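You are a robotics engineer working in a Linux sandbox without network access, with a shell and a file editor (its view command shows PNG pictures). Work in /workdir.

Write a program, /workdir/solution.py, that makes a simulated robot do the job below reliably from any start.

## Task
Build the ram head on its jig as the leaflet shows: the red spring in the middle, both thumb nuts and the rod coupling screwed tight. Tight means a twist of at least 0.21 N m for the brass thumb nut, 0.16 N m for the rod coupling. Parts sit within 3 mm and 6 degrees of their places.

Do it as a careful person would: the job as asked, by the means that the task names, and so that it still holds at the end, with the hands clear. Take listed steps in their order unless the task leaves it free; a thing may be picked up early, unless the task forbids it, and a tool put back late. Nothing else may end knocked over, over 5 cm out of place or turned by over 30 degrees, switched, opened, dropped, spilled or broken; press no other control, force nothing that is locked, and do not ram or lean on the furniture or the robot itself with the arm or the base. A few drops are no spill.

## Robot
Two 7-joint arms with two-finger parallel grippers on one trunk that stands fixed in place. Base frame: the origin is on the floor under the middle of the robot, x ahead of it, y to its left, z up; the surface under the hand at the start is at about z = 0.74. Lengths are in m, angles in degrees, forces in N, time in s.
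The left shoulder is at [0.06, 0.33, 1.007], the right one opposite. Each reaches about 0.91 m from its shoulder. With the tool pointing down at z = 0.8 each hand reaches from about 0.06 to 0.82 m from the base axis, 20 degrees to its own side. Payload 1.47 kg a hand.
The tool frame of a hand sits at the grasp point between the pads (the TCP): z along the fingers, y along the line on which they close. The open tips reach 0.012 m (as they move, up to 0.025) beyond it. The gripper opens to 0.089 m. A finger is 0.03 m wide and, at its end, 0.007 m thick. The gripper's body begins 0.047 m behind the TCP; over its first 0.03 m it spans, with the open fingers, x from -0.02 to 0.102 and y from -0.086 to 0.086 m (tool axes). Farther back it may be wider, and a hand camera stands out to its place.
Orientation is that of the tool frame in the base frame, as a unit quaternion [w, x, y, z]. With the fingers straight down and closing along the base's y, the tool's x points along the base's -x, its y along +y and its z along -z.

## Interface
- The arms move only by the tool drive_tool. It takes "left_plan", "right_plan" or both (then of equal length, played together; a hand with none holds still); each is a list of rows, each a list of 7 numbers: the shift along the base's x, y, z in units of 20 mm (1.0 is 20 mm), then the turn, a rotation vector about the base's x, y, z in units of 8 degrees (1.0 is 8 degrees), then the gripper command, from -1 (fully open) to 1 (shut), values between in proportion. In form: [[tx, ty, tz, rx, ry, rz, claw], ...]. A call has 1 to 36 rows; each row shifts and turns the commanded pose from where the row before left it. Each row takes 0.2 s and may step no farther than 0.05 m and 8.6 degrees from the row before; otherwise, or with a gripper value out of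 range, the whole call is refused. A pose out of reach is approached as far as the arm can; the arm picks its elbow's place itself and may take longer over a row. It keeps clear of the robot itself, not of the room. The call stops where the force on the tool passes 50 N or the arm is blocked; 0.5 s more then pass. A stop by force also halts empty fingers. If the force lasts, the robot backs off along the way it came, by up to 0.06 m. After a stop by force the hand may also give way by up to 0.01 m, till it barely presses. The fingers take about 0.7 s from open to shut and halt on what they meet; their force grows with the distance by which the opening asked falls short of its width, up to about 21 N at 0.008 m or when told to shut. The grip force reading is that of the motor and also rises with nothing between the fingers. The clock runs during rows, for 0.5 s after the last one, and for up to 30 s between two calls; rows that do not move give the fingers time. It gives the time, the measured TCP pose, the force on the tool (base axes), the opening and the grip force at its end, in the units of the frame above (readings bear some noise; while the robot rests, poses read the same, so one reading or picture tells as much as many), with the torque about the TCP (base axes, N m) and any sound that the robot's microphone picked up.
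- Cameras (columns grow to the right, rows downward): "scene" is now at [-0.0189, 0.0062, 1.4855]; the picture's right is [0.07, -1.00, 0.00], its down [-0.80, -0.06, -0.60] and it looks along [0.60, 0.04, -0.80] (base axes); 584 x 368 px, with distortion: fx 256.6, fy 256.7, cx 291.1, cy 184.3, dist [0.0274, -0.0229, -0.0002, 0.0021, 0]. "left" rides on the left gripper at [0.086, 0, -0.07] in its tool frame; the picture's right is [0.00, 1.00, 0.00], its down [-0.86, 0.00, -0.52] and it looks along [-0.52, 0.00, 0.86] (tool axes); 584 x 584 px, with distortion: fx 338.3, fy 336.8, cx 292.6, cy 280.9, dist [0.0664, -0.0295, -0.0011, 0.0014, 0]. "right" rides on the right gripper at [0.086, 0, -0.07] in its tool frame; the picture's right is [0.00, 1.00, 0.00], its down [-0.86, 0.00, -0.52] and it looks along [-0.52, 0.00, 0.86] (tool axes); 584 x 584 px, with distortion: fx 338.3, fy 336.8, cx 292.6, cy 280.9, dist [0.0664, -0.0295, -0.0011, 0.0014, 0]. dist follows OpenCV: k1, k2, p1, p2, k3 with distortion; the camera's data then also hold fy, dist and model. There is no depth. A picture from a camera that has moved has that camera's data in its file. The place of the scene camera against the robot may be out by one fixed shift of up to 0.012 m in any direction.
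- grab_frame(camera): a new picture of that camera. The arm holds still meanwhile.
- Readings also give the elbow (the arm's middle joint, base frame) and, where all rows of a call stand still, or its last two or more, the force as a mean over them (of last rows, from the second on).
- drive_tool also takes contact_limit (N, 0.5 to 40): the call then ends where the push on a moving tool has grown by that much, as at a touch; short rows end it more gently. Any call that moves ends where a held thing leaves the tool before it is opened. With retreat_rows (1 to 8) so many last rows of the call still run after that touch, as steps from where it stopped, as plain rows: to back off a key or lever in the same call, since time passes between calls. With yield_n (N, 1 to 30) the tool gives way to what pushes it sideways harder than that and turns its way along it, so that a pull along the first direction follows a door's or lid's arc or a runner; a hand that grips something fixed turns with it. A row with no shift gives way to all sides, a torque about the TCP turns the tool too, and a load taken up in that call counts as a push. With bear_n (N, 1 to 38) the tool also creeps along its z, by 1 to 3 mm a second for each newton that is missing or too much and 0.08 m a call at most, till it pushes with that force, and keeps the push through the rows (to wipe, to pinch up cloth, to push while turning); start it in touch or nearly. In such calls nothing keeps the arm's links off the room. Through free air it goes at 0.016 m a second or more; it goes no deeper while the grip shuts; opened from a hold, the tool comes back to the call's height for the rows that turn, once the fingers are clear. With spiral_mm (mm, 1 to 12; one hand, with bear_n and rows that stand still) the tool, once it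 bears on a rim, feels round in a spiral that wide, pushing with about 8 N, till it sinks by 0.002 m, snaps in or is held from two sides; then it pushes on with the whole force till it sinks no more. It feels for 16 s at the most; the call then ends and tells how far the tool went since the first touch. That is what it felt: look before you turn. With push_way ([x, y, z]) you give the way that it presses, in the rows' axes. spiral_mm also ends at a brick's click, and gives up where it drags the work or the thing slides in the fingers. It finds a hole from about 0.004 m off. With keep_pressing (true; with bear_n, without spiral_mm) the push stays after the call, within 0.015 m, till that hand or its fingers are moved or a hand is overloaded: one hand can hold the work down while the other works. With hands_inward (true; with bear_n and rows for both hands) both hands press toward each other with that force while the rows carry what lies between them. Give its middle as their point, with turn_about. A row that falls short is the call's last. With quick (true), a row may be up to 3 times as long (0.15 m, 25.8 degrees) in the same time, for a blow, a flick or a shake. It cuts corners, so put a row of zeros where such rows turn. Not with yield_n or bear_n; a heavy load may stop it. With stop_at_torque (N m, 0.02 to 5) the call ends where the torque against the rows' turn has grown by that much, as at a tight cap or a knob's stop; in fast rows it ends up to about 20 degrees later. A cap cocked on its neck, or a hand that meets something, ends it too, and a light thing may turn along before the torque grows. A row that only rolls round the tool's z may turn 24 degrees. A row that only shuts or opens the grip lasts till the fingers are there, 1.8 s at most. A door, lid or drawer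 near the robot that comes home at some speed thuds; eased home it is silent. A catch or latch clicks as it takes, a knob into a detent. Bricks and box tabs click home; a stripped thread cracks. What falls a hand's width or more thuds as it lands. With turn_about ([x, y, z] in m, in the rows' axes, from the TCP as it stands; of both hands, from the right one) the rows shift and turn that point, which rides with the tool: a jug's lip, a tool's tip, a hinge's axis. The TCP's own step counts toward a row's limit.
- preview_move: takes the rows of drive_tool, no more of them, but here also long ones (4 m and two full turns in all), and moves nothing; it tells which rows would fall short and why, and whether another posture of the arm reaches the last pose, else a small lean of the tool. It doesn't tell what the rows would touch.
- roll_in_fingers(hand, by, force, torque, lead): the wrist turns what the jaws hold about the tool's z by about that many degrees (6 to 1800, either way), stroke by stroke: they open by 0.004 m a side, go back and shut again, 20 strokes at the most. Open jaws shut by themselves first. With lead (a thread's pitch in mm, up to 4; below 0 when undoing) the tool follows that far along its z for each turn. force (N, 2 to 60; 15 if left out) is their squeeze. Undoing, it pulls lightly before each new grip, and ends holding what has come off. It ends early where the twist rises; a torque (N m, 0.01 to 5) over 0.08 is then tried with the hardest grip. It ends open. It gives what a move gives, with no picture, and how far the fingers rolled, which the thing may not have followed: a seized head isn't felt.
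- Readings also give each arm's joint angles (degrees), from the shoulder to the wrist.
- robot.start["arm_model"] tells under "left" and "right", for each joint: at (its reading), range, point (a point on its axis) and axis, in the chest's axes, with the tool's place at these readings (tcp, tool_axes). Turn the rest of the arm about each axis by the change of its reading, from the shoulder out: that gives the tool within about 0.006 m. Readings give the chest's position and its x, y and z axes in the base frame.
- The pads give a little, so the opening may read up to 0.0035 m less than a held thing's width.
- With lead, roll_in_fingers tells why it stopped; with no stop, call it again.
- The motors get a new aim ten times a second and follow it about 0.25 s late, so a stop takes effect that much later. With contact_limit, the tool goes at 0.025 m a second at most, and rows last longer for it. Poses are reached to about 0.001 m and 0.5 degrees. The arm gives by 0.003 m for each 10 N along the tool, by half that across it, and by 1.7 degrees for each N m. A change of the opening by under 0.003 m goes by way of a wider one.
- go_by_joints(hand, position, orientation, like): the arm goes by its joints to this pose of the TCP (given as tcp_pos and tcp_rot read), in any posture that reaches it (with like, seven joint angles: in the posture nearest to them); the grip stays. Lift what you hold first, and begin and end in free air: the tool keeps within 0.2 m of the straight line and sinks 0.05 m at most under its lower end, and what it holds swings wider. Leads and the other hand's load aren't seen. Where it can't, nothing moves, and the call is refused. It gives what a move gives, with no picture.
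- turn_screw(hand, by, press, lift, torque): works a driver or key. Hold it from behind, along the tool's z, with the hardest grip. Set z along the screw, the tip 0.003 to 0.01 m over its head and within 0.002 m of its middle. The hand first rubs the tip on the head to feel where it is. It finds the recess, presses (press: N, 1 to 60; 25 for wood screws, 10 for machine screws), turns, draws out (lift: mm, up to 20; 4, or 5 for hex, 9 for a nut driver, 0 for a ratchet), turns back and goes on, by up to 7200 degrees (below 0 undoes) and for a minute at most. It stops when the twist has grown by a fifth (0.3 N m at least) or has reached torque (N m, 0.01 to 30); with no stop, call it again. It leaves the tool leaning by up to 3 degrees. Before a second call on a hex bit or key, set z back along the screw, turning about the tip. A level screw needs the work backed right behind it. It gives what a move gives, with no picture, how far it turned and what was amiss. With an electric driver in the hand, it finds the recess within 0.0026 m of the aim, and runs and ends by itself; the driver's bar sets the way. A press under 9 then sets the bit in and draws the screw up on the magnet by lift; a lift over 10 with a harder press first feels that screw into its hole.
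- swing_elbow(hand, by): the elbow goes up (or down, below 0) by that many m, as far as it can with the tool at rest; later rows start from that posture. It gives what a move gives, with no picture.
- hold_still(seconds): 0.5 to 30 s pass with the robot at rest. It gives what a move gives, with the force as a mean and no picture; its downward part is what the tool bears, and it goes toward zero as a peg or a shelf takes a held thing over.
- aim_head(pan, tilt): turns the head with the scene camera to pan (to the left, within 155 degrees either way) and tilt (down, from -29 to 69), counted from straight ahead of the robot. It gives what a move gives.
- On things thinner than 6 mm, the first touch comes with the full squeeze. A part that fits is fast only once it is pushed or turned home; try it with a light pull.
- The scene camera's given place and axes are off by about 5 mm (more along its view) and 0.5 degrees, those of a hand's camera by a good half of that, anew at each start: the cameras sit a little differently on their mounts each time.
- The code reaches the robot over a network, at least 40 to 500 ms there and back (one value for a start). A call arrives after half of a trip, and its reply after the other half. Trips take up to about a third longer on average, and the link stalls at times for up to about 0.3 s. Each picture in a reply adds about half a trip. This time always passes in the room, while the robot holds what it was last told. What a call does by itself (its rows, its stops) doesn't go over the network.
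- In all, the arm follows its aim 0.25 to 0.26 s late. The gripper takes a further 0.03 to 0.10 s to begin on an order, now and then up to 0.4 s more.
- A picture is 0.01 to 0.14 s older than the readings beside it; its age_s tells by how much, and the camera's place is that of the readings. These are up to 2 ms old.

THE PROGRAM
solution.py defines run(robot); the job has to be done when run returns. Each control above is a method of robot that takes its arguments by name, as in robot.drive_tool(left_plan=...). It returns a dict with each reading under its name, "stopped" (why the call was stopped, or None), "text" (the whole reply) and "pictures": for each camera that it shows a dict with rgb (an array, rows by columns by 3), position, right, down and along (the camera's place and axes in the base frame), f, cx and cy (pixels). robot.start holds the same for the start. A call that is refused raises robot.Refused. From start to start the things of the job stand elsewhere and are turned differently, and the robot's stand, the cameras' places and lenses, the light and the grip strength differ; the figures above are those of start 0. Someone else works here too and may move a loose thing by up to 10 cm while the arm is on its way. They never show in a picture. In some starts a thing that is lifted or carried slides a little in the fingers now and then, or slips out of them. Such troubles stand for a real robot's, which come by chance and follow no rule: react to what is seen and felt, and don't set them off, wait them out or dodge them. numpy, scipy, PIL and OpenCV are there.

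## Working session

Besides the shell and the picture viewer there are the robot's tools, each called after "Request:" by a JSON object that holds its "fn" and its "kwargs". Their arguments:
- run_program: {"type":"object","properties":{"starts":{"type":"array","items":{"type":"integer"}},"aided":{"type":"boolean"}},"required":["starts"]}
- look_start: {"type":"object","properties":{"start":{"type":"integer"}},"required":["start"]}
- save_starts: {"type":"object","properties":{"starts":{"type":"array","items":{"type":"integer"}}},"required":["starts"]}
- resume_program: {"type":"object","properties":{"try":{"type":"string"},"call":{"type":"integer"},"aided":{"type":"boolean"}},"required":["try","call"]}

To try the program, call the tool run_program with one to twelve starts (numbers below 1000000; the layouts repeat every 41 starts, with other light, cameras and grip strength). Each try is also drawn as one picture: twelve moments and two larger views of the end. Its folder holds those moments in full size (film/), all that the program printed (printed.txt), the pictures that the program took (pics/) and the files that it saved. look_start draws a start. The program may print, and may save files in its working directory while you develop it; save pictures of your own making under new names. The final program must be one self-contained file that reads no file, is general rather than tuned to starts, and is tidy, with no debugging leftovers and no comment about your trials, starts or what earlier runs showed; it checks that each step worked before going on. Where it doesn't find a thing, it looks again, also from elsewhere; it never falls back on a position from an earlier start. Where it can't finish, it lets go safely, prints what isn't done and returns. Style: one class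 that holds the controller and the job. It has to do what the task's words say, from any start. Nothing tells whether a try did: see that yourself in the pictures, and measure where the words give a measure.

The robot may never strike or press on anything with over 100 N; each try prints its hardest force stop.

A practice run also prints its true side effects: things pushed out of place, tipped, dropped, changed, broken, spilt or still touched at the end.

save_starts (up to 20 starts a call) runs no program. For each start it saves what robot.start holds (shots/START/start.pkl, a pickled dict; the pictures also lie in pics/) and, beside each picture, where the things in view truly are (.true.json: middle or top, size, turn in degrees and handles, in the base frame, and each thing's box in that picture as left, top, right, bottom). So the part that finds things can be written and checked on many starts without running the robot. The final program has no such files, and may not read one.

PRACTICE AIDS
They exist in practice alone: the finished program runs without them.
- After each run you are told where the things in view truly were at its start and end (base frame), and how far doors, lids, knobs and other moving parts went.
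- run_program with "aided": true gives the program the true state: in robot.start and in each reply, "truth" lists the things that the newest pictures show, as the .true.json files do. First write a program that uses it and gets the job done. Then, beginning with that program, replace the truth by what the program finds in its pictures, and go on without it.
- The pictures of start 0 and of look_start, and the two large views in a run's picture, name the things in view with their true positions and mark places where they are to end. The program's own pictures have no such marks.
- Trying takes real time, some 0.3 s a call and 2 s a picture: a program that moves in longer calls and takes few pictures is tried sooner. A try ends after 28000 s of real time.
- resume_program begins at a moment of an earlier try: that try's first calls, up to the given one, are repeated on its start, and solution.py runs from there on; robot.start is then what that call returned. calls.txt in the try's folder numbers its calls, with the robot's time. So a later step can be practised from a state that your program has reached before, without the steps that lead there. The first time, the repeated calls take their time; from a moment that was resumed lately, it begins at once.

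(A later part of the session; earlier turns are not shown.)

View /tmp/a.png

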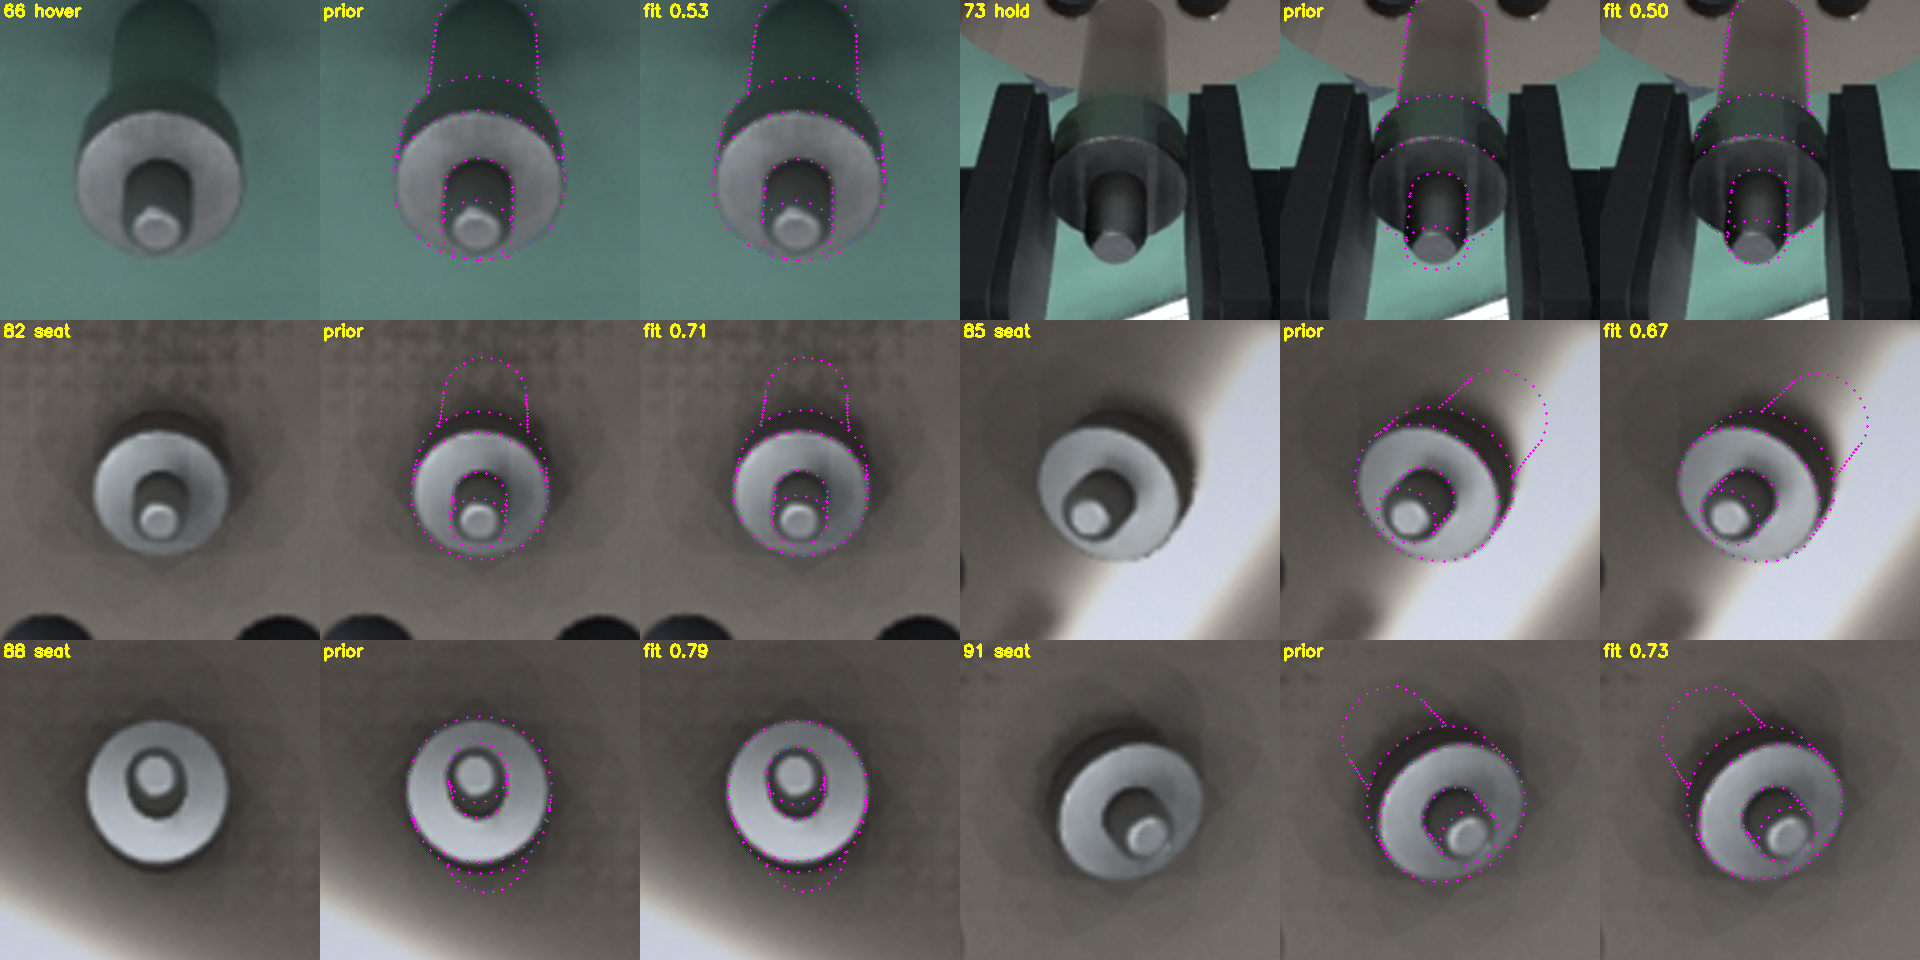

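```bash
cd /workdir/runs; awk '($1>=64 && $1<=82) || ($1>=198 && $1<=209)' 010_start0/log.txt | grep -v '   part' | cut -c1-330; for s in 0 2 14; do echo == $s; grep -E 'MOVE|HOVER|HOLD|INSERT|PRINT|END|PARTS' 010_start$s/log.txt | cut -c1-190; done
```

```text
  64  165.7     . drive right 8  [0.3493 0.0767 0.8704] [0. 0. 0.]  gap 0.0358 F [-0.4, -0.9, 0.2] J [-73, -21, 124, 118, 22, 52, -141]  
  66  167.0   look right gap 0.0358
  66  167.0   HOVER punch score 0.53 col 1.00 shift [ 0.1 -0.1  0. ] TRUE ram punch err [ 0.1 -0.   0.4] tilt 0
  67  170.3     . drive right 3 {'contact_limit': 6} [0.3508 0.0787 0.8265] [0.  0.1 0. ]  gap 0.0358 F [0.1, -0.2, -0.1] J [-77, -26, 129, 119, 28, 48, -145]  
  68  172.0     . drive right 2 {'contact_limit': 6} [0.3501 0.0779 0.8062] [0.  0.1 0.1]  gap 0.0358 F [0.0, 0.2, 0.2] J [-79, -29, 131, 120, 31, 45, -147]  
  69  173.3     . drive right 1  [0.3501 0.0776 0.8061] [0.  0.1 0.1]  gap 0.0221 F [0.0, -0.2, 0.7] J [-79, -29, 131, 120, 31, 45, -147]  
  70  175.2     . drive right 4  [0.3506 0.0783 0.8778] [0.  0.1 0.1] foot [-258.9  108.3   71.7] gap 0.0221 F [-0.3, 0.6, -1.3] J [-73, -20, 124, 117, 21, 53, -140]  
  71  178.5     . drive right 8  [ 0.6077 -0.0293  0.931 ] [-30.3  -0.1  -0.1] foot [ -1.6   0.3 124.9] gap 0.0221 F [-0.4, -0.1, -0.5] J [-116, -44, 126, 77, 35, 76, -140]  
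  73  179.8   look right gap 0.0221
  73  179.8   HOLD punch score 0.50 d [-1.5  0.   2.1] a [-0.  -1.5  0. ] SLID prior TRUE ram punch err [-0.2  0.1  0. ] tilt 0
  74  181.6     . drive right 1  [ 0.6077 -0.0293  0.9322] [-30.3   1.7  -0.1] foot [ -1.2   0.1 123.9] gap 0.0221 F [0.0, 0.7, -1.4] J [-118, -44, 127, 75, 36, 79, -140]  
  75  184.4     . drive right 3 {'contact_limit': 5} [ 0.6105 -0.0296  0.8819] [-29.8   1.8  -0.1] foot [ 1.6 -0.2 73.6] gap 0.0221 F [0.5, 0.9, -0.1] J [-118, -48, 129, 79, 38, 73, -142]  
  76  185.7     . drive right 1 {'contact_limit': 5} [ 0.6101 -0.0294  0.8712] [-30.3   1.7  -0.1] foot [ 1.2 -0.  62.9] gap 0.0221 F [-0.7, 0.6, -1.3] J [-118, -48, 129, 80, 39, 72, -142]  
  77  187.0     . drive right 1 {'contact_limit': 8} [ 0.6083 -0.0299  0.8635] [-30.3   1.6  -0.1] foot [-0.4 -0.6 55.2] gap 0.0221 F [-0.7, 0.1, -1.0] J [-117, -48, 129, 81, 39, 71, -143]  
  78  189.7     . drive right 3 {'contact_limit': 4} [ 0.6094 -0.0301  0.8209] [-30.3   1.4   0.1] foot [ 0.9 -0.7 12.6] gap 0.0217 F [2.8, 0.3, -0.3] J [-118, -52, 131, 83, 42, 66, -144]  
  78  189.7   INSERT punch True calls 4 rest [ 0.9 -0.7 -0.4]
  79  191.0     . drive right 1  [ 0.608  -0.0296  0.8203] [-29.9   1.7  -0.1]  gap 0.0269 F [0.4, 0.7, -0.1] J [-118, -52, 131, 83, 42, 66, -144]  
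  80  193.0     . drive right 6  [ 0.6079 -0.0289  0.9323] [-30.    1.9  -0.1]  gap 0.0269 F [0.7, 0.3, 0.5] J [-118, -44, 127, 75, 36, 79, -140]  
  82  194.4   look right gap 0.0269
  82  194.4   SEEN punch score 0.71 col 1.00 d [ 1.3 -0.6 -4.6] NONE TRUE ram punch err [-0.5  0.1  0.4] tilt 0
 198  455.2     . drive right 8  [ 0.571  -0.1545  0.8701] [-150.3   -0.2    0.4]  gap 0.0362 F [-0.3, -0.8, -0.1] J [-102, -90, 74, 102, 86, 105, -54]  
 200  456.6   look right gap 0.0362
 200  456.6   HOVER punch score 0.54 col 1.00 shift [-0.6  0.   0. ] TRUE ram punch err [-0.8  0.3  0.4] tilt 0
 201  460.7     . drive right 3 {'contact_limit': 6} [ 0.5741 -0.1509  0.8265] [-149.7    0.     0. ]  gap 0.0362 F [-0.4, 0.2, -0.3] J [-101, -93, 78, 103, 90, 102, -54]  
 202  462.4     . drive right 2 {'contact_limit': 6} [ 0.5729 -0.1508  0.8065] [-149.7    0.     0. ]  gap 0.0362 F [-0.1, -0.3, -0.9] J [-100, -94, 80, 104, 92, 100, -54]  
 203  463.7     . drive right 1  [ 0.573  -0.151   0.8067] [-150.3    0.     0. ]  gap 0.022 F [-0.3, -0.9, 0.0] J [-100, -94, 80, 104, 92, 100, -54]  
 204  465.5     . drive right 4  [ 0.5716 -0.1497  0.8822] [-150.3    0.     0. ] foot [ -38.7 -120.3   75.5] gap 0.022 F [0.7, -0.2, -0.9] J [-102, -88, 74, 101, 85, 106, -54]  
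 205  467.4     . drive right 5  [ 0.6113 -0.0313  0.9308] [-140.3    0.3   -0. ] foot [  1.3  -1.8 124.1] gap 0.022 F [0.5, -0.5, -1.4] J [-110, -82, 73, 73, 88, 109, -44]  
 207  468.8   look right gap 0.022
 207  468.8   HOLD punch score 0.30 d [ 1.9  0.  -2.2] a [-0.  -2.6 -0. ] SLID prior TRUE ram punch err [-1.6 -1.   0.6] tilt 1
 207  468.8 PRINT Setback: the punch has slid too far in the fingers
 208  475.1     . drive right 18  [ 0.3726 -0.0866  0.8771] [-268.4    2.4   -0.4]  gap 0.0 F [0.8, 0.9, -0.4] J [-59, -86, 73, 132, 73, 99, 75] STOP stopped in row 18 (right hand): the held thing left the tool; the commanded pose is now the measured one 
 208  475.1 PRINT Setback: the part slipped out of the fingers
 209  479.2     . drive right 12  [ 0.5118 -0.4796  0.9913] [-180.    11.9    0.3]  gap 0.0888 F [-0.5, 0.9, 0.6] J [-110, -44, 72, 121, 52, 72, -56]  
== 0
  63  132.7 PARTS 86s jig [ 0.6095 -0.0299  0.7407] yaw -0.16 missing {} views [4, 7, 10, 13, 16, 19, 23, 26, 29, 32, 35, 38, 41, 44, 47, 50, 54, 57, 60, 63]
  63  132.7 MOVE punch #0 right SEAT cost 0.0 from [0.35  0.078 0.806] yaw 0 tilt 0 to [ 0.609 -0.03   0.819] yaw -30 tilt 0 across 0 depth 3.5 (1s, real 306)
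  66  167.0   HOVER punch score 0.53 col 1.00 shift [ 0.1 -0.1  0. ] TRUE ram punch err [ 0.1 -0.   0.4] tilt 0
  73  179.8   HOLD punch score 0.50 d [-1.5  0.   2.1] a [-0.  -1.5  0. ] SLID prior TRUE ram punch err [-0.2  0.1  0. ] tilt 0
  78  189.7   INSERT punch True calls 4 rest [ 0.9 -0.7 -0.4]
  91  213.5 PRINT Setback: a part is not seen on its seat
 128  273.6 PARTS 84s jig [ 0.6095 -0.0299  0.7407] yaw -0.16 missing {'punch': 1} views [94, 97, 100, 103, 106, 109, 113, 116, 119, 122, 125, 128]
 139  323.5 MOVE punch #0 left SEAT cost 0.0 from [0.65  0.424 0.806] yaw 110 tilt 0 to [ 0.609 -0.03   0.819] yaw 70 tilt 0 across 0 depth 3.5 (1s, real 532)
 142  329.2   HOVER punch score 0.46 col 1.00 shift [-0.4  0.5  0. ] TRUE ram punch err [-0.1  0.2  0.4] tilt 0
 149  342.6   HOLD punch score 0.40 d [-2.3 -0.   3.5] a [ 0.  -1.3 -0. ] SLID prior TRUE ram punch err [ 0.8 -0.1  0.2] tilt 1
 152  348.9   INSERT punch False calls 2 rest [-0.1 -0.2 56.7]
 152  348.9 PRINT Setback: the punch would not go down at its place
 156  354.0   HOLD punch score 0.48 d [-0.8  0.  -0. ] a [ 0.  -0.2 -0. ]  prior TRUE ram punch err [ 2.9  0.3 -3.2] tilt 2
 197  421.5 PARTS 31s jig [ 0.6095 -0.0299  0.7407] yaw -0.16 missing {} views [163, 166, 169, 172, 175, 178, 182, 185, 188, 191, 194, 197]
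 197  421.5 MOVE punch #0 right SEAT cost 0.0 from [ 0.573 -0.152  0.806] yaw -150 tilt 0 to [ 0.609 -0.03   0.819] yaw -140 tilt 0 across 0 depth 3.5 (0s, real 646)
 200  456.6   HOVER punch score 0.54 col 1.00 shift [-0.6  0.   0. ] TRUE ram punch err [-0.8  0.3  0.4] tilt 0
 207  468.8   HOLD punch score 0.30 d [ 1.9  0.  -2.2] a [-0.  -2.6 -0. ] SLID prior TRUE ram punch err [-1.6 -1.   0.6] tilt 1
 207  468.8 PRINT Setback: the punch has slid too far in the fingers
 208  475.1 PRINT Setback: the part slipped out of the fingers
 245  533.8 PARTS 99s jig [ 0.6095 -0.0299  0.7407] yaw -0.16 missing {'punch': 1} views [211, 214, 217, 220, 223, 226, 230, 233, 236, 239, 242, 245]
 256  582.5 MOVE punch #0 left SEAT cost 0.1 from [ 0.488 -0.003  0.806] yaw 60 tilt 0 to [ 0.609 -0.03   0.819] yaw 40 tilt 0 across 0 depth 3.5 (1s, real 873)
 259  586.8   HOVER punch score 0.50 col 1.00 shift [ 0.3 -0.7  0. ] TRUE ram punch err [ 0.5 -0.2  0.4] tilt 0
 266  598.3   HOLD punch score 0.47 d [-3.1  0.   3.5] a [-0.  -1.5 -0. ] SLID prior TRUE ram punch err [ 0.1 -0.1  0.8] tilt 1
 269  604.6   INSERT punch False calls 2 rest [ 0.4 -0.4 56.4]
 269  604.6 PRINT Setback: the punch would not go down at its place
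 273  609.5   HOLD punch score 0.52 d [ 0.7 -0.   0. ] a [-0.  -0.1 -0. ]  prior TRUE ram punch err [ 3.3  0.7 -2.2] tilt 2
 314  676.0 PARTS 88s jig [ 0.6095 -0.0299  0.7407] yaw -0.16 missing {'punch': 1} views [280, 283, 286, 289, 292, 295, 299, 302, 305, 308, 311, 314]
 325  725.1 MOVE punch #0 right SEAT cost 0.0 from [ 0.446 -0.011  0.806] yaw -60 tilt 0 to [ 0.609 -0.03   0.819] yaw -70 tilt 0 across 0 depth 3.5 (1s, real 1084)
 328  729.5   HOVER punch score 0.52 col 1.00 shift [ 0.2 -0.4  0. ] TRUE ram punch err [-0.2  0.1  0.4] tilt 0
 335  741.9   HOLD punch score 0.42 d [-0.8  0.   1.9] a [-0.   0.1 -0. ]  prior TRUE ram punch err [-0.6 -0.4  0.4] tilt 1
 337  746.8   INSERT punch False calls 2 rest [ 1.2  1.  60. ]
 337  746.8 PRINT Setback: the punch would not go down at its place
 341  755.6   HOLD punch score 0.37 d [-6.5 -0.   6.5] a [ 0.  -4.4  0. ] SLID prior TRUE ram punch err [0.  0.9 0.2] tilt 1
 383  821.2 PARTS 33s jig [ 0.6095 -0.0299  0.7407] yaw -0.16 missing {} views [349, 352, 355, 358, 361, 364, 368, 371, 374, 377, 380, 383]
 383  821.2 MOVE punch #0 left SEAT cost 0.0 from [0.375 0.03  0.806] yaw 120 tilt 0 to [ 0.609 -0.03   0.819] yaw 130 tilt 0 across 0 depth 3.5 (0s, real 1207)
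 386  857.9   HOVER punch score 0.56 col 1.00 shift [ 0.3 -0.8  0. ] TRUE ram punch err [-0.2 -0.7  0.4] tilt 0
 393  870.5   HOLD punch score 0.26 d [-1.9  0.   2.2] a [ 0.  3. -0.]  prior TRUE ram punch err [ 0.1 -0.7  0.9] tilt 1
 395  875.5   INSERT punch False calls 2 rest [ 1.6 -1.8 60. ]
 395  875.5 PRINT Setback: the punch would not go down at its place
 399  882.3   HOLD punch score 0.60 d [-3.1 -0.   2.8] a [ 0.  -2.5  0. ] SLID prior TRUE ram punch err [-0.8 -0.1 -0.1] tilt 1
 441  949.3 PARTS 92s jig [ 0.6095 -0.0299  0.7407] yaw -0.16 missing {'punch': 1} views [407, 410, 413, 416, 419, 422, 426, 429, 432, 435, 438, 441]
 452  997.7 MOVE punch #0 right SEAT cost 0.1 from [0.347 0.04  0.806] yaw -50 tilt 0 to [ 0.609 -0.03   0.819] yaw -100 tilt 0 across 0 depth 3.5 (1s, real 1460)
 455 1002.9   HOVER punch score 0.51 col 1.00 shift [-0.6 -0.7  0. ] TRUE ram punch err [0.  0.4 0.4] tilt 0
 462 1014.9   HOLD punch score 0.39 d [ 4.6  0.  -6.4] a [ 0.  -3.6  0. ] SLID prior TRUE ram punch err [ 0.2  0.3 -0.1] tilt 0
 462 1014.9 PRINT Setback: the punch has slid too far in the fingers
 466 1022.2   HOLD punch score 0.59 d [-7.  -0.   9.4] a [-0.   2.5 -0. ] SLID prior TRUE ram punch err [-3.8  0.5  7.2] tilt 3
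 508 1092.7 PARTS 33s jig [ 0.6095 -0.0299  0.7407] yaw -0.16 missing {} views [474, 477, 480, 483, 486, 489, 493, 496, 499, 502, 505, 508]
 508 1092.7 MOVE punch #0 left SEAT cost 0.1 from [0.378 0.168 0.806] yaw 140 tilt 0 to [ 0.609 -0.03   0.819] yaw 100 tilt 0 across 0 depth 3.5 (1s, real 1586)
 511 1128.6   HOVER punch score 0.55 col 1.00 shift [ 0.  -0.9  0. ] TRUE ram punch err [ 0.  -0.1  0.4] tilt 0
 518 1142.1   HOLD punch score 0.31 d [-2.8 -0.   2.9] a [ 0.  -1.4 -0. ] SLID prior TRUE ram punch err [-0.3 -0.4  0.1] tilt 2
 521 1148.2   INSERT punch False calls 2 rest [ 0.3  0.1 56.7]
 521 1148.2 PRINT Setback: the punch would not go down at its place
 525 1154.8   HOLD punch score 0.50 d [-0.8 -0.   0.1] a [ 0.  -1.6  0. ]  prior TRUE ram punch err [ 2.4  0.1 -2.7] tilt 1
 566 1222.3 PARTS 40s jig [ 0.6095 -0.0299  0.7407] yaw -0.16 missing {} views [532, 535, 538, 541, 544, 547, 551, 554, 557, 560, 563, 566]
 566 1222.3 MOVE punch #0 right SEAT cost 0.0 from [ 0.449 -0.019  0.806] yaw -130 tilt 0 to [ 0.609 -0.03   0.819] yaw -140 tilt 0 across 0 depth 3.5 (0s, real 1731)
 569 1257.8   HOVER punch score 0.55 col 1.00 shift [-0.5 -0.2  0. ] TRUE ram punch err [-0.9 -0.1  0.4] tilt 0
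 576 1269.4   HOLD punch score 0.43 d [-2.5  0.   2.2] a [-0.  -1.2 -0. ] SLID prior TRUE ram punch err [-0.3  0.   0.3] tilt 1
 579 1275.7   INSERT punch False calls 2 rest [ 1.   1.  57.7]
 579 1275.7 PRINT Setback: the punch would not go down at its place
 583 1283.0   HOLD punch score 0.35 d [-3.9  0.   4. ] a [-0.  -3.9 -0. ] SLID prior TRUE ram punch err [-0.3  2.6 -2.2] tilt 0
 583 1283.0 PRINT Setback: the punch has slid too far in the fingers
 588 1289.0   HOLD punch score 0.36 d [-0.1  0.   0. ] a [-0.  1.  0.]  prior TRUE ram punch err [-0.8  6.9 -6.1] tilt 4
 594 1304.6 PRINT Not done: punch (not fitted), punch (not fitted), punch (not fitted), punch (not fitted), punch (not fitted), punch (not fitted), punch (not fitted), red spring (not fitted
 594 1304.6 END real 1803
== 2
  63  117.1 PARTS 92s jig [0.7101 0.0704 0.7396] yaw 0.02 missing {} views [4, 7, 10, 13, 16, 19, 23, 26, 29, 32, 35, 38, 41, 44, 47, 50, 54, 57, 60, 63]
  63  117.1 MOVE punch #0 left SEAT cost 1.0 from [0.573 0.032 0.806] yaw 150 tilt 4 to [0.708 0.071 0.819] yaw 170 tilt 4 across 0 depth 2.0 (12s, real 320)
  67  156.1   HOVER punch score 0.56 col 1.00 shift [0.  0.9 0. ] TRUE ram punch err [-0.8  1.  -0.7] tilt 0
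  74  166.2   HOLD punch score 0.24 d [ 0.7  0.  -1.9] a [ 0.   0.5 -0. ]  prior TRUE ram punch err [-0.6 -0.3 -0.7] tilt 1
  78  174.2   INSERT punch True calls 4 rest [0.  0.1 0. ]
  82  178.4 MOVE punch #1 left SEAT cost 1.4 from [0.494 0.237 0.807] yaw 180 tilt 12 to [0.752 0.07  0.82 ] yaw 160 tilt 12 across -5 depth 2.0 (3s, real 362)
  85  185.7   HOVER punch score 0.58 col 1.00 shift [-0.3  0.8  0. ] TRUE ram punch err [-0.3  0.8 -0.7] tilt 0
  92  197.6   HOLD punch score 0.30 d [-2.3 -0.   1.2] a [-0.  -0.7  0. ] SLID prior TRUE ram punch err [ 0.3  0.7 -0.3] tilt 1
  97  207.7   INSERT punch True calls 4 rest [-1.6  0.4 -1.4]
 110  226.6 MOVE punch #2 left SEAT cost 0.7 from [0.652 0.427 0.811] yaw 110 tilt 5 to [0.729 0.108 0.819] yaw 140 tilt 5 across 0 depth 2.0 (2s, real 407)
 113  233.1   HOVER punch score 0.50 col 1.00 shift [-0.4 -0.1  0. ] TRUE ram punch err [-0.5  0.5  0.3] tilt 0
 120  245.7   HOLD punch score 0.27 d [-0.5 -0.   0.4] a [-0.   6.1 -0. ]  prior TRUE ram punch err [ 0.1 -0.1 -0.2] tilt 0
 124  253.2   INSERT punch True calls 4 rest [ 0.2 -0.   0.8]
 137  272.5 MOVE punch #3 left SEAT cost 0.1 from [0.71  0.452 0.805] yaw 110 tilt 0 to [0.689 0.106 0.818] yaw 30 tilt 0 across 0 depth 3.5 (0s, real 448)
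 140  277.3   HOVER punch score 0.53 col 1.00 shift [-0.6  0.1  0. ] TRUE ram punch err [-0.1  0.8 -0.7] tilt 0
 144  285.4 PRINT Setback: the part slipped out of the fingers
 192  356.8 PARTS 32s jig [0.7101 0.0704 0.7396] yaw 0.02 missing {} views [158, 161, 164, 167, 170, 173, 177, 180, 183, 186, 189, 192]
 192  356.8 MOVE punch #0 left SEAT cost 1.3 from [0.573 0.167 0.806] yaw 160 tilt 3 to [0.705 0.074 0.819] yaw 140 tilt 3 across 5 depth 2.0 (4s, real 554)
 196  395.6   HOVER punch score 0.55 col 1.00 shift [-0.5 -0.2  0. ] TRUE ram punch err [-1.   0.5 -0.7] tilt 0
 203  407.1   HOLD punch score 0.35 d [-3.8  0.   5.1] a [ 0.   0.4 -0. ] SLID prior TRUE ram punch err [-1.6  2.1 -1. ] tilt 2
 225  444.8   INSERT punch False calls 21 rest [-6.4 -8.5 13.8]
 225  444.8 PRINT Setback: the punch would not go down at its place
 230  453.0   HOLD punch score 0.22 d [1.9 0.  2.1] a [  0.  -14.2  -0. ]  prior TRUE ram punch err [ -7.8  -1.3 -16.2] tilt 69
 282  530.0 PARTS 41s jig [0.7101 0.0704 0.7396] yaw 0.02 missing {} views [248, 251, 254, 257, 260, 263, 267, 270, 273, 276, 279, 282]
 282  530.0 MOVE punch #0 left SEAT cost 1.0 from [0.559 0.106 0.806] yaw 160 tilt 4 to [0.708 0.071 0.819] yaw 170 tilt 4 across 0 depth 2.0 (3s, real 750)
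 286  568.9   HOVER punch score 0.59 col 1.00 shift [-0.1  0.5  0. ] TRUE ram punch err [-0.7  0.8 -0.7] tilt 0
 293  579.5   HOLD punch score 0.28 d [-0.2  0.   0.1] a [-0.   1.3  0. ]  prior TRUE ram punch err [-0.2  0.3 -0.3] tilt 2
 295  583.7   INSERT punch False calls 2 rest [ 1.2 -0.1 60.2]
 295  583.7 PRINT Setback: the punch would not go down at its place
 299  591.1   HOLD punch score 0.25 d [-5.  -0.   5.2] a [ 0.  -2.3  0. ]  prior TRUE ram punch err [ 0.2  0.  -0.8] tilt 2
 351  669.1 PARTS 97s jig [0.7101 0.0704 0.7396] yaw 0.02 missing {'punch': 1} views [317, 320, 323, 326, 329, 332, 336, 339, 342, 345, 348, 351]
 362  716.7 MOVE punch #2 left SEAT cost 1.2 from [ 0.418 -0.108  0.806] yaw 130 tilt 5 to [0.729 0.108 0.819] yaw 140 tilt 5 across 0 depth 2.0 (2s, real 1008)
 366  730.2   HOVER punch score 0.54 col 1.00 shift [0.4 1.6 0. ] TRUE ram punch err [-0.7  1.2 -0.7] tilt 0
 373  742.2   HOLD punch score 0.27 d [-0.5 -0.   0.8] a [ 0.   4.6 -0. ]  prior TRUE ram punch err [-0.8  1.  -0.4] tilt 1
 375  746.4   INSERT punch False calls 2 rest [ 0.5  0.7 60.5]
 375  746.4 PRINT Setback: the punch would not go down at its place
 380  754.2   HOLD punch score 0.30 d [-4.5 -0.   5.8] a [-0. -4.  0.]  prior TRUE ram punch err [ 0.1 -0.3 -0.2] tilt 3
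 432  833.3 PARTS 35s jig [0.7101 0.0704 0.7396] yaw 0.02 missing {} views [398, 401, 404, 407, 410, 413, 417, 420, 423, 426, 429, 432]
 432  833.3 MOVE punch #0 left SEAT cost 1.3 from [ 0.418 -0.108  0.806] yaw 130 tilt 7 to [0.71  0.073 0.819] yaw 100 tilt 7 across 0 depth 2.0 (4s, real 1155)
 436  873.8   HOVER punch score 0.53 col 1.00 shift [-0.   1.1  0. ] TRUE ram punch err [ 0.   0.9 -0.7] tilt 0
 443  885.8   HOLD punch score 0.49 d [-2.3  0.   2.1] a [-0.  -1.1  0. ] SLID prior TRUE ram punch err [ 0.3  0.6 -0.6] tilt 1
 446  891.1   INSERT punch False calls 2 rest [ 0.8 -0.9 57.7]
 446  891.1 PRINT Setback: the punch would not go down at its place
 450  896.6   HOLD punch score 0.35 d [-3.1  0.   4.1] a [-0.  -2.7 -0. ] SLID prior TRUE ram punch err [ 3.5  0.5 -3. ] tilt 1
 503  972.6 PARTS 34s jig [0.7101 0.0704 0.7396] yaw 0.02 missing {} views [469, 472, 475, 478, 481, 484, 488, 491, 494, 497, 500, 503]
 503  972.6 MOVE punch #0 left SEAT cost 1.6 from [ 0.417 -0.117  0.806] yaw 130 tilt -5 to [0.708 0.077 0.819] yaw 290 tilt -5 across -5 depth 2.0 (3s, real 1317)
 507 1011.8   HOVER punch score 0.58 col 1.00 shift [-0.1  1.7  0. ] TRUE ram punch err [-0.1  1.2 -0.7] tilt 0
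 514 1025.3   HOLD punch score 0.35 d [-5.4  0.   5.5] a [-0.  -2.2 -0. ] SLID prior TRUE ram punch err [-0.  -1.  -0.9] tilt 1
 517 1030.9   INSERT punch False calls 2 rest [-0.3 -0.2 54.9]
 517 1030.9 PRINT Setback: the punch would not go down at its place
 519 1039.5 PRINT Setback: the part slipped out of the fingers
 567 1107.4 PARTS 93s jig [0.7101 0.0704 0.7396] yaw 0.02 missing {} views [533, 536, 539, 542, 545, 548, 552, 555, 558, 561, 564, 567]
 567 1107.4 MOVE punch #0 left stop cost 5.2 from [ 0.674 -0.003  0.827] yaw 66 tilt -10 to [0.433 0.11  0.772] yaw 180 tilt -10 across -9 depth 2.0 (34s, real 1578)
 571 1147.1   HOVER punch score 0.08 col 1.00 shift [ 6.7 -6.5  0. ] TRUE ram punch err [-17.1 -56.4  21.3] tilt 0
 571 1147.1 PRINT Setback: the punch is not where it was seen
 619 1217.4 PARTS 39s jig [0.7101 0.0704 0.7396] yaw 0.02 missing {} views [585, 588, 591, 594, 597, 600, 604, 607, 610, 613, 616, 619]
 619 1217.4 MOVE punch #0 left stop cost 1.4 from [0.653 0.187 0.772] yaw 98 tilt 0 to [0.411 0.11  0.772] yaw 180 tilt 0 across 9 depth 3.5 (34s, real 1741)
 623 1256.3   HOVER punch score 0.38 col 1.00 shift [0.3 0.1 0. ] TRUE ram punch err [-0.4  1.  -0.2] tilt 85
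 631 1269.5   HOLD punch score 0.31 d [ 2. -0. -3.] a [ 0.  -2.8 -0. ] SLID prior TRUE ram punch err [-1.1 -0.6 -0.4] tilt 85
 636 1277.7 MOVE punch #0 left stop cost 3.3 from [ 0.442 -0.001  0.773] yaw 11 tilt -35 to [ 0.566 -0.017  0.794] yaw 40 tilt 51 across 5 depth 2.0 (26s, real 1814)
 640 1311.7   HOVER punch score 0.47 col 1.00 shift [-0.2  4.8  0. ] TRUE ram punch err [ 0.   0.8 -0.2] tilt 85
 640 1311.7 MOVE punch #0 left stop cost 2.8 from [0.441 0.006 0.773] yaw 8 tilt -35 to [ 0.566 -0.017  0.794] yaw 40 tilt 51 across 5 depth 2.0 (28s, real 1866)
 643 1341.3   HOVER punch score 0.47 col 1.00 shift [ 0.4 -0.2  0. ] TRUE ram punch err [ 0.4  0.6 -0.2] tilt 85
 651 1354.6   HOLD punch score 0.40 d [-7.1  0.   7.6] a [ 0.   2.6 -0. ] SLID prior TRUE ram punch err [ 0.2  0.  -0.8] tilt 1
 656 1362.7 MOVE punch #0 left SEAT cost 1.2 from [ 0.544 -0.033  0.806] yaw 30 tilt -5 to [0.705 0.066 0.819] yaw 40 tilt -5 across -5 depth 2.0 (2s, real 1911)
 659 1368.2   HOVER punch score 0.52 col 1.00 shift [2.3 3.3 0. ] TRUE ram punch err [ 0.3  1.3 -0.7] tilt 0
 659 1368.2 MOVE punch #0 left SEAT cost 1.1 from [ 0.546 -0.03   0.806] yaw 30 tilt -5 to [0.705 0.066 0.819] yaw 40 tilt -5 across -5 depth 2.0 (2s, real 1917)
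 662 1372.7   HOVER punch score 0.51 col 1.00 shift [0.1 0.2 0. ] TRUE ram punch err [ 0.5  1.5 -0.7] tilt 0
 669 1383.0   HOLD punch score 0.40 d [-3.6 -0.   2.5] a [-0.  -1.2 -0. ] SLID prior TRUE ram punch err [ 0.3  0.4 -0.4] tilt 1
 672 1388.3   INSERT punch False calls 2 rest [ 0.3 -0.5 57.7]
 672 1388.3 PRINT Setback: the punch would not go down at its place
 676 1393.5   HOLD punch score 0.46 d [-1.9 -0.   1.7] a [-0.  2. -0.] SLID prior TRUE ram punch err [ 4.4  0.6 -2.7] tilt 2
 683 1408.3 PRINT Not done: punch (not fitted), punch (not fitted), punch (not fitted), punch (not fitted), punch (not fitted), punch (not fitted), red spring (not fitted), yellow spring (no
 683 1408.3 END real 1955
== 14
  63  111.2 PARTS 105s jig [ 0.6095 -0.0296  0.7407] yaw 0.07 missing {} views [4, 7, 10, 13, 16, 19, 23, 26, 29, 32, 35, 38, 41, 44, 47, 50, 54, 57, 60, 63]
  63  111.2 MOVE punch #0 right SEAT cost 0.0 from [0.442 0.002 0.806] yaw -10 tilt 0 to [ 0.609 -0.03   0.819] yaw -30 tilt 0 across 0 depth 3.5 (1s, real 316)
  66  143.7   HOVER punch score 0.52 col 1.00 shift [1.3 0.9 0. ] TRUE ram punch err [0.6 0.1 0.5] tilt 0
  73  153.5   HOLD punch score 0.40 d [-4.   0.   5.1] a [ 0.  -0.8 -0. ] SLID prior TRUE ram punch err [ 0.1 -0.4  0.6] tilt 1
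 111  212.3   INSERT punch False calls 37 rest [ 1.8  2.4 19.4]
 111  212.3 PRINT Setback: the punch would not go down at its place
 116  217.6   HOLD punch score 0.13 d [-3.9 -0.   2.8] a [-0.   8.7  0. ]  prior TRUE ram punch err [ 13.4   0.2 -13. ] tilt 53
 157  270.9 PARTS 38s jig [ 0.6095 -0.0296  0.7407] yaw 0.07 missing {} views [123, 126, 129, 132, 135, 138, 142, 145, 148, 151, 154, 157]
 157  270.9 MOVE punch #0 left SEAT cost 0.0 from [0.458 0.063 0.806] yaw 140 tilt 0 to [ 0.609 -0.03   0.819] yaw 140 tilt 0 across 0 depth 3.5 (0s, real 494)
 160  305.1   HOVER punch score 0.56 col 1.00 shift [-1.   0.1  0. ] TRUE ram punch err [-0.4 -0.4  0.5] tilt 0
 167  314.3   HOLD punch score 0.24 d [-6.9  0.   7.3] a [-0.  1.  0.]  prior TRUE ram punch err [-0.3 -0.2  0.6] tilt 1
 171  321.6   INSERT punch True calls 4 rest [ 0.2 -0.   0.1]
 184  338.4 PRINT Setback: a part is not seen on its seat
 221  383.0 PARTS 44s jig [ 0.6095 -0.0296  0.7407] yaw 0.07 missing {} views [187, 190, 193, 196, 199, 202, 206, 209, 212, 215, 218, 221]
 221  383.0 MOVE punch #0 right SEAT cost 0.0 from [ 0.461 -0.087  0.806] yaw -140 tilt 0 to [ 0.609 -0.03   0.819] yaw -140 tilt 0 across 0 depth 3.5 (0s, real 634)
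 224  417.1   HOVER punch score 0.56 col 1.00 shift [-0.2  0.3  0. ] TRUE ram punch err [-0.4  0.6  0.5] tilt 0
 231  426.1   HOLD punch score 0.31 d [-1.4 -0.   1.4] a [-0.  -1.9  0. ] SLID prior TRUE ram punch err [ 0.1 -0.2  0.7] tilt 1
 234  431.1   INSERT punch False calls 2 rest [ 1.1 -0.9 58.6]
 234  431.1 PRINT Setback: the punch would not go down at its place
 238  437.6   HOLD punch score 0.31 d [-4.5  0.   4.7] a [-0.  -2.3 -0. ] SLID prior TRUE ram punch err [ 0.7 -0.9 -1.3] tilt 1
 280  492.0 PARTS 102s jig [ 0.6095 -0.0296  0.7407] yaw 0.07 missing {'punch': 1} views [246, 249, 252, 255, 258, 261, 265, 268, 271, 274, 277, 280]
 291  537.0 MOVE punch #0 left SEAT cost 0.0 from [0.621 0.135 0.806] yaw 80 tilt 0 to [ 0.609 -0.03   0.819] yaw 70 tilt 0 across 0 depth 3.5 (0s, real 867)
 294  540.3   HOVER punch score 0.51 col 1.00 shift [ 0.1 -0.2  0. ] TRUE ram punch err [-0.1 -0.4  0.5] tilt 0
 301  550.1   HOLD punch score 0.34 d [-1.8  0.   1.7] a [-0.  -1.3  0. ] SLID prior TRUE ram punch err [-0.8 -0.5  0.9] tilt 2
 304  554.8   INSERT punch False calls 2 rest [ 0.2  0.  58.1]
 304  554.8 PRINT Setback: the punch would not go down at its place
 308  559.2   HOLD punch score 0.34 d [-0.3  0.  -0.1] a [-0.  -1.5 -0. ]  prior TRUE ram punch err [ 1.1  1.  -1.3] tilt 1
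 349  614.6 PARTS 46s jig [ 0.6095 -0.0296  0.7407] yaw 0.07 missing {} views [315, 318, 321, 324, 327, 330, 334, 337, 340, 343, 346, 349]
 349  614.6 MOVE punch #0 right SEAT cost 0.1 from [0.382 0.129 0.806] yaw -110 tilt 0 to [ 0.609 -0.03   0.819] yaw -110 tilt 0 across 0 depth 3.5 (0s, real 986)
 352  650.6   HOVER punch score 0.54 col 1.00 shift [0.2 0.9 0. ] TRUE ram punch err [-0.4  0.1  0.5] tilt 0
 359  661.4   HOLD punch score 0.47 d [-5.5  0.   6.3] a [-0.   0.1 -0. ] SLID prior TRUE ram punch err [0.3 0.3 0.6] tilt 1
 362  666.5   INSERT punch False calls 2 rest [ 0.6  1.1 53.7]
 362  666.5 PRINT Setback: the punch would not go down at its place
 367  673.3   HOLD punch score 0.40 d [ 0.4 -0.  -1.5] a [ 0.  -1.6  0. ]  prior TRUE ram punch err [ 4.6 -0.  -5.9] tilt 1
 408  727.1 PARTS 36s jig [ 0.6095 -0.0296  0.7407] yaw 0.07 missing {} views [374, 377, 380, 383, 386, 389, 393, 396, 399, 402, 405, 408]
 408  727.1 MOVE punch #0 left SEAT cost 0.0 from [0.655 0.179 0.806] yaw 150 tilt 0 to [ 0.609 -0.03   0.819] yaw 130 tilt 0 across 0 depth 3.5 (0s, real 1127)
 411  760.8   HOVER punch score 0.55 col 1.00 shift [-1.  1.  0.] TRUE ram punch err [-0.4 -0.4  0.5] tilt 0
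 418  771.6   HOLD punch score 0.30 d [-4.   0.   3.8] a [-0.  -0.1 -0. ]  prior TRUE ram punch err [-0.3  0.   0.5] tilt 1
 420  775.5   INSERT punch False calls 2 rest [ 1.1 -0.6 60. ]
 420  775.5 PRINT Setback: the punch would not go down at its place
 424  781.5   HOLD punch score 0.50 d [-2.4  0.   3.9] a [-0.  -2.8 -0. ] SLID prior TRUE ram punch err [-0.4  0.2  0.7] tilt 2
 466  836.1 PARTS 92s jig [ 0.6095 -0.0296  0.7407] yaw 0.07 missing {'punch': 1} views [432, 435, 438, 441, 444, 447, 451, 454, 457, 460, 463, 466]
 477  882.0 MOVE punch #0 right SEAT cost 0.0 from [ 0.449 -0.01   0.806] yaw -60 tilt 0 to [ 0.609 -0.03   0.819] yaw -70 tilt 0 across 0 depth 3.5 (0s, real 1354)
 480  885.0   HOVER punch score 0.55 col 1.00 shift [0.4 0.6 0. ] TRUE ram punch err [0.3 0.4 0.5] tilt 0
 487  895.1   HOLD punch score 0.35 d [-3.3 -0.   4.7] a [ 0.  -1.4 -0. ] SLID prior TRUE ram punch err [ 0.7 -0.4  0.2] tilt 2
 490  900.1   INSERT punch False calls 2 rest [ 0.5  0.7 55.1]
 490  900.1 PRINT Setback: the punch would not go down at its place
 495  908.8   HOLD punch score 0.40 d [ 1.5  0.  -3.4] a [ 0.  -0.3 -0. ] SLID prior TRUE ram punch err [-0.3  3.8 -4.4] tilt 2
 537  961.6 PARTS 88s jig [ 0.6095 -0.0296  0.7407] yaw 0.07 missing {} views [503, 506, 509, 512, 515, 518, 522, 525, 528, 531, 534, 537]
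 537  961.6 MOVE punch #0 left SEAT cost 1.4 from [0.446 0.067 0.81 ] yaw 130 tilt 0 to [ 0.609 -0.03   0.823] yaw 100 tilt 0 across 0 depth 0.0 (24s, real 1557)
 540  995.9   HOVER punch score 0.55 col 1.00 shift [-0.3  0.1  0. ] TRUE ram punch err [-1.  -0.4  0.5] tilt 0
 547 1005.6   HOLD punch score 0.27 d [-4.6  0.   6.5] a [-0.  8.  0.]  prior TRUE ram punch err [-0.5  0.5  0.1] tilt 0
 549 1009.5   INSERT punch False calls 2 rest [ 0.3 -1.6 59.8]
 549 1009.5 PRINT Setback: the punch would not go down at its place
 554 1017.0   HOLD punch score 0.54 d [-2.5 -0.   3.5] a [ 0. -2.  0.] SLID prior TRUE ram punch err [ 0.1 -0.   0.2] tilt 1
 596 1071.3 PARTS 41s jig [ 0.6095 -0.0296  0.7407] yaw 0.07 missing {} views [562, 565, 568, 571, 574, 577, 581, 584, 587, 590, 593, 596]
 596 1071.3 MOVE punch #0 right SEAT cost 0.1 from [0.448 0.069 0.806] yaw -130 tilt 0 to [ 0.609 -0.03   0.819] yaw -170 tilt 0 across 0 depth 3.5 (1s, real 1694)
 599 1106.3   HOVER punch score 0.57 col 1.00 shift [-0.1  0.3  0. ] TRUE ram punch err [-0.3  0.   0.5] tilt 0
 606 1116.5   HOLD punch score 0.26 d [-2.   0.   2.1] a [-0.  -1.1  0. ]  prior TRUE ram punch err [-0.2 -0.2  0.4] tilt 0
 608 1120.4   INSERT punch False calls 2 rest [ 1.7  1.6 60.2]
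 608 1120.4 PRINT Setback: the punch would not go down at its place
 612 1127.4   HOLD punch score 0.48 d [-3.7 -0.   3.4] a [-0.  -1.8  0. ] SLID prior TRUE ram punch err [-0.7  0.3  0.3] tilt 0
 612 1127.4 PRINT Setback: the punch has slid too far in the fingers
 617 1138.2   HOLD punch score 0.33 d [ 1.6  0.  -2. ] a [-0.  -0.8 -0. ] SLID prior TRUE ram punch err [-0.6  3.3 -2.5] tilt 2
 659 1192.8 PARTS 110s jig [ 0.6095 -0.0296  0.7407] yaw 0.07 missing {'punch': 1} views [625, 628, 631, 634, 637, 640, 644, 647, 650, 653, 656, 659]
 670 1238.4 MOVE punch #0 left SEAT cost 0.1 from [0.71  0.13  0.806] yaw 80 tilt 0 to [ 0.609 -0.03   0.819] yaw 40 tilt 0 across 0 depth 3.5 (0s, real 1953)
 673 1242.7   HOVER punch score 0.47 col 1.00 shift [-0.2  0.8  0. ] TRUE ram punch err [-0.3  0.3  0.5] tilt 0
 680 1253.1   HOLD punch score 0.43 d [-2.2  0.   2.7] a [ 0. -1.  0.] SLID prior TRUE ram punch err [-0.2  0.1  0.6] tilt 1
 683 1257.9   INSERT punch False calls 2 rest [ 0.6 -0.2 57.1]
 683 1257.9 PRINT Setback: the punch would not go down at its place
 687 1262.3   HOLD punch score 0.48 d [-0.7  0.   0.5] a [-0.  -0.2 -0. ]  prior TRUE ram punch err [ 1.9  0.5 -2.9] tilt 1
 693 1274.4 PRINT Not done: punch (not fitted), punch (not fitted), punch (not fitted), punch (not fitted), punch (not fitted), punch (not fitted), punch (not fitted), red spring (not fitted
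 693 1274.4 END real 1988
```

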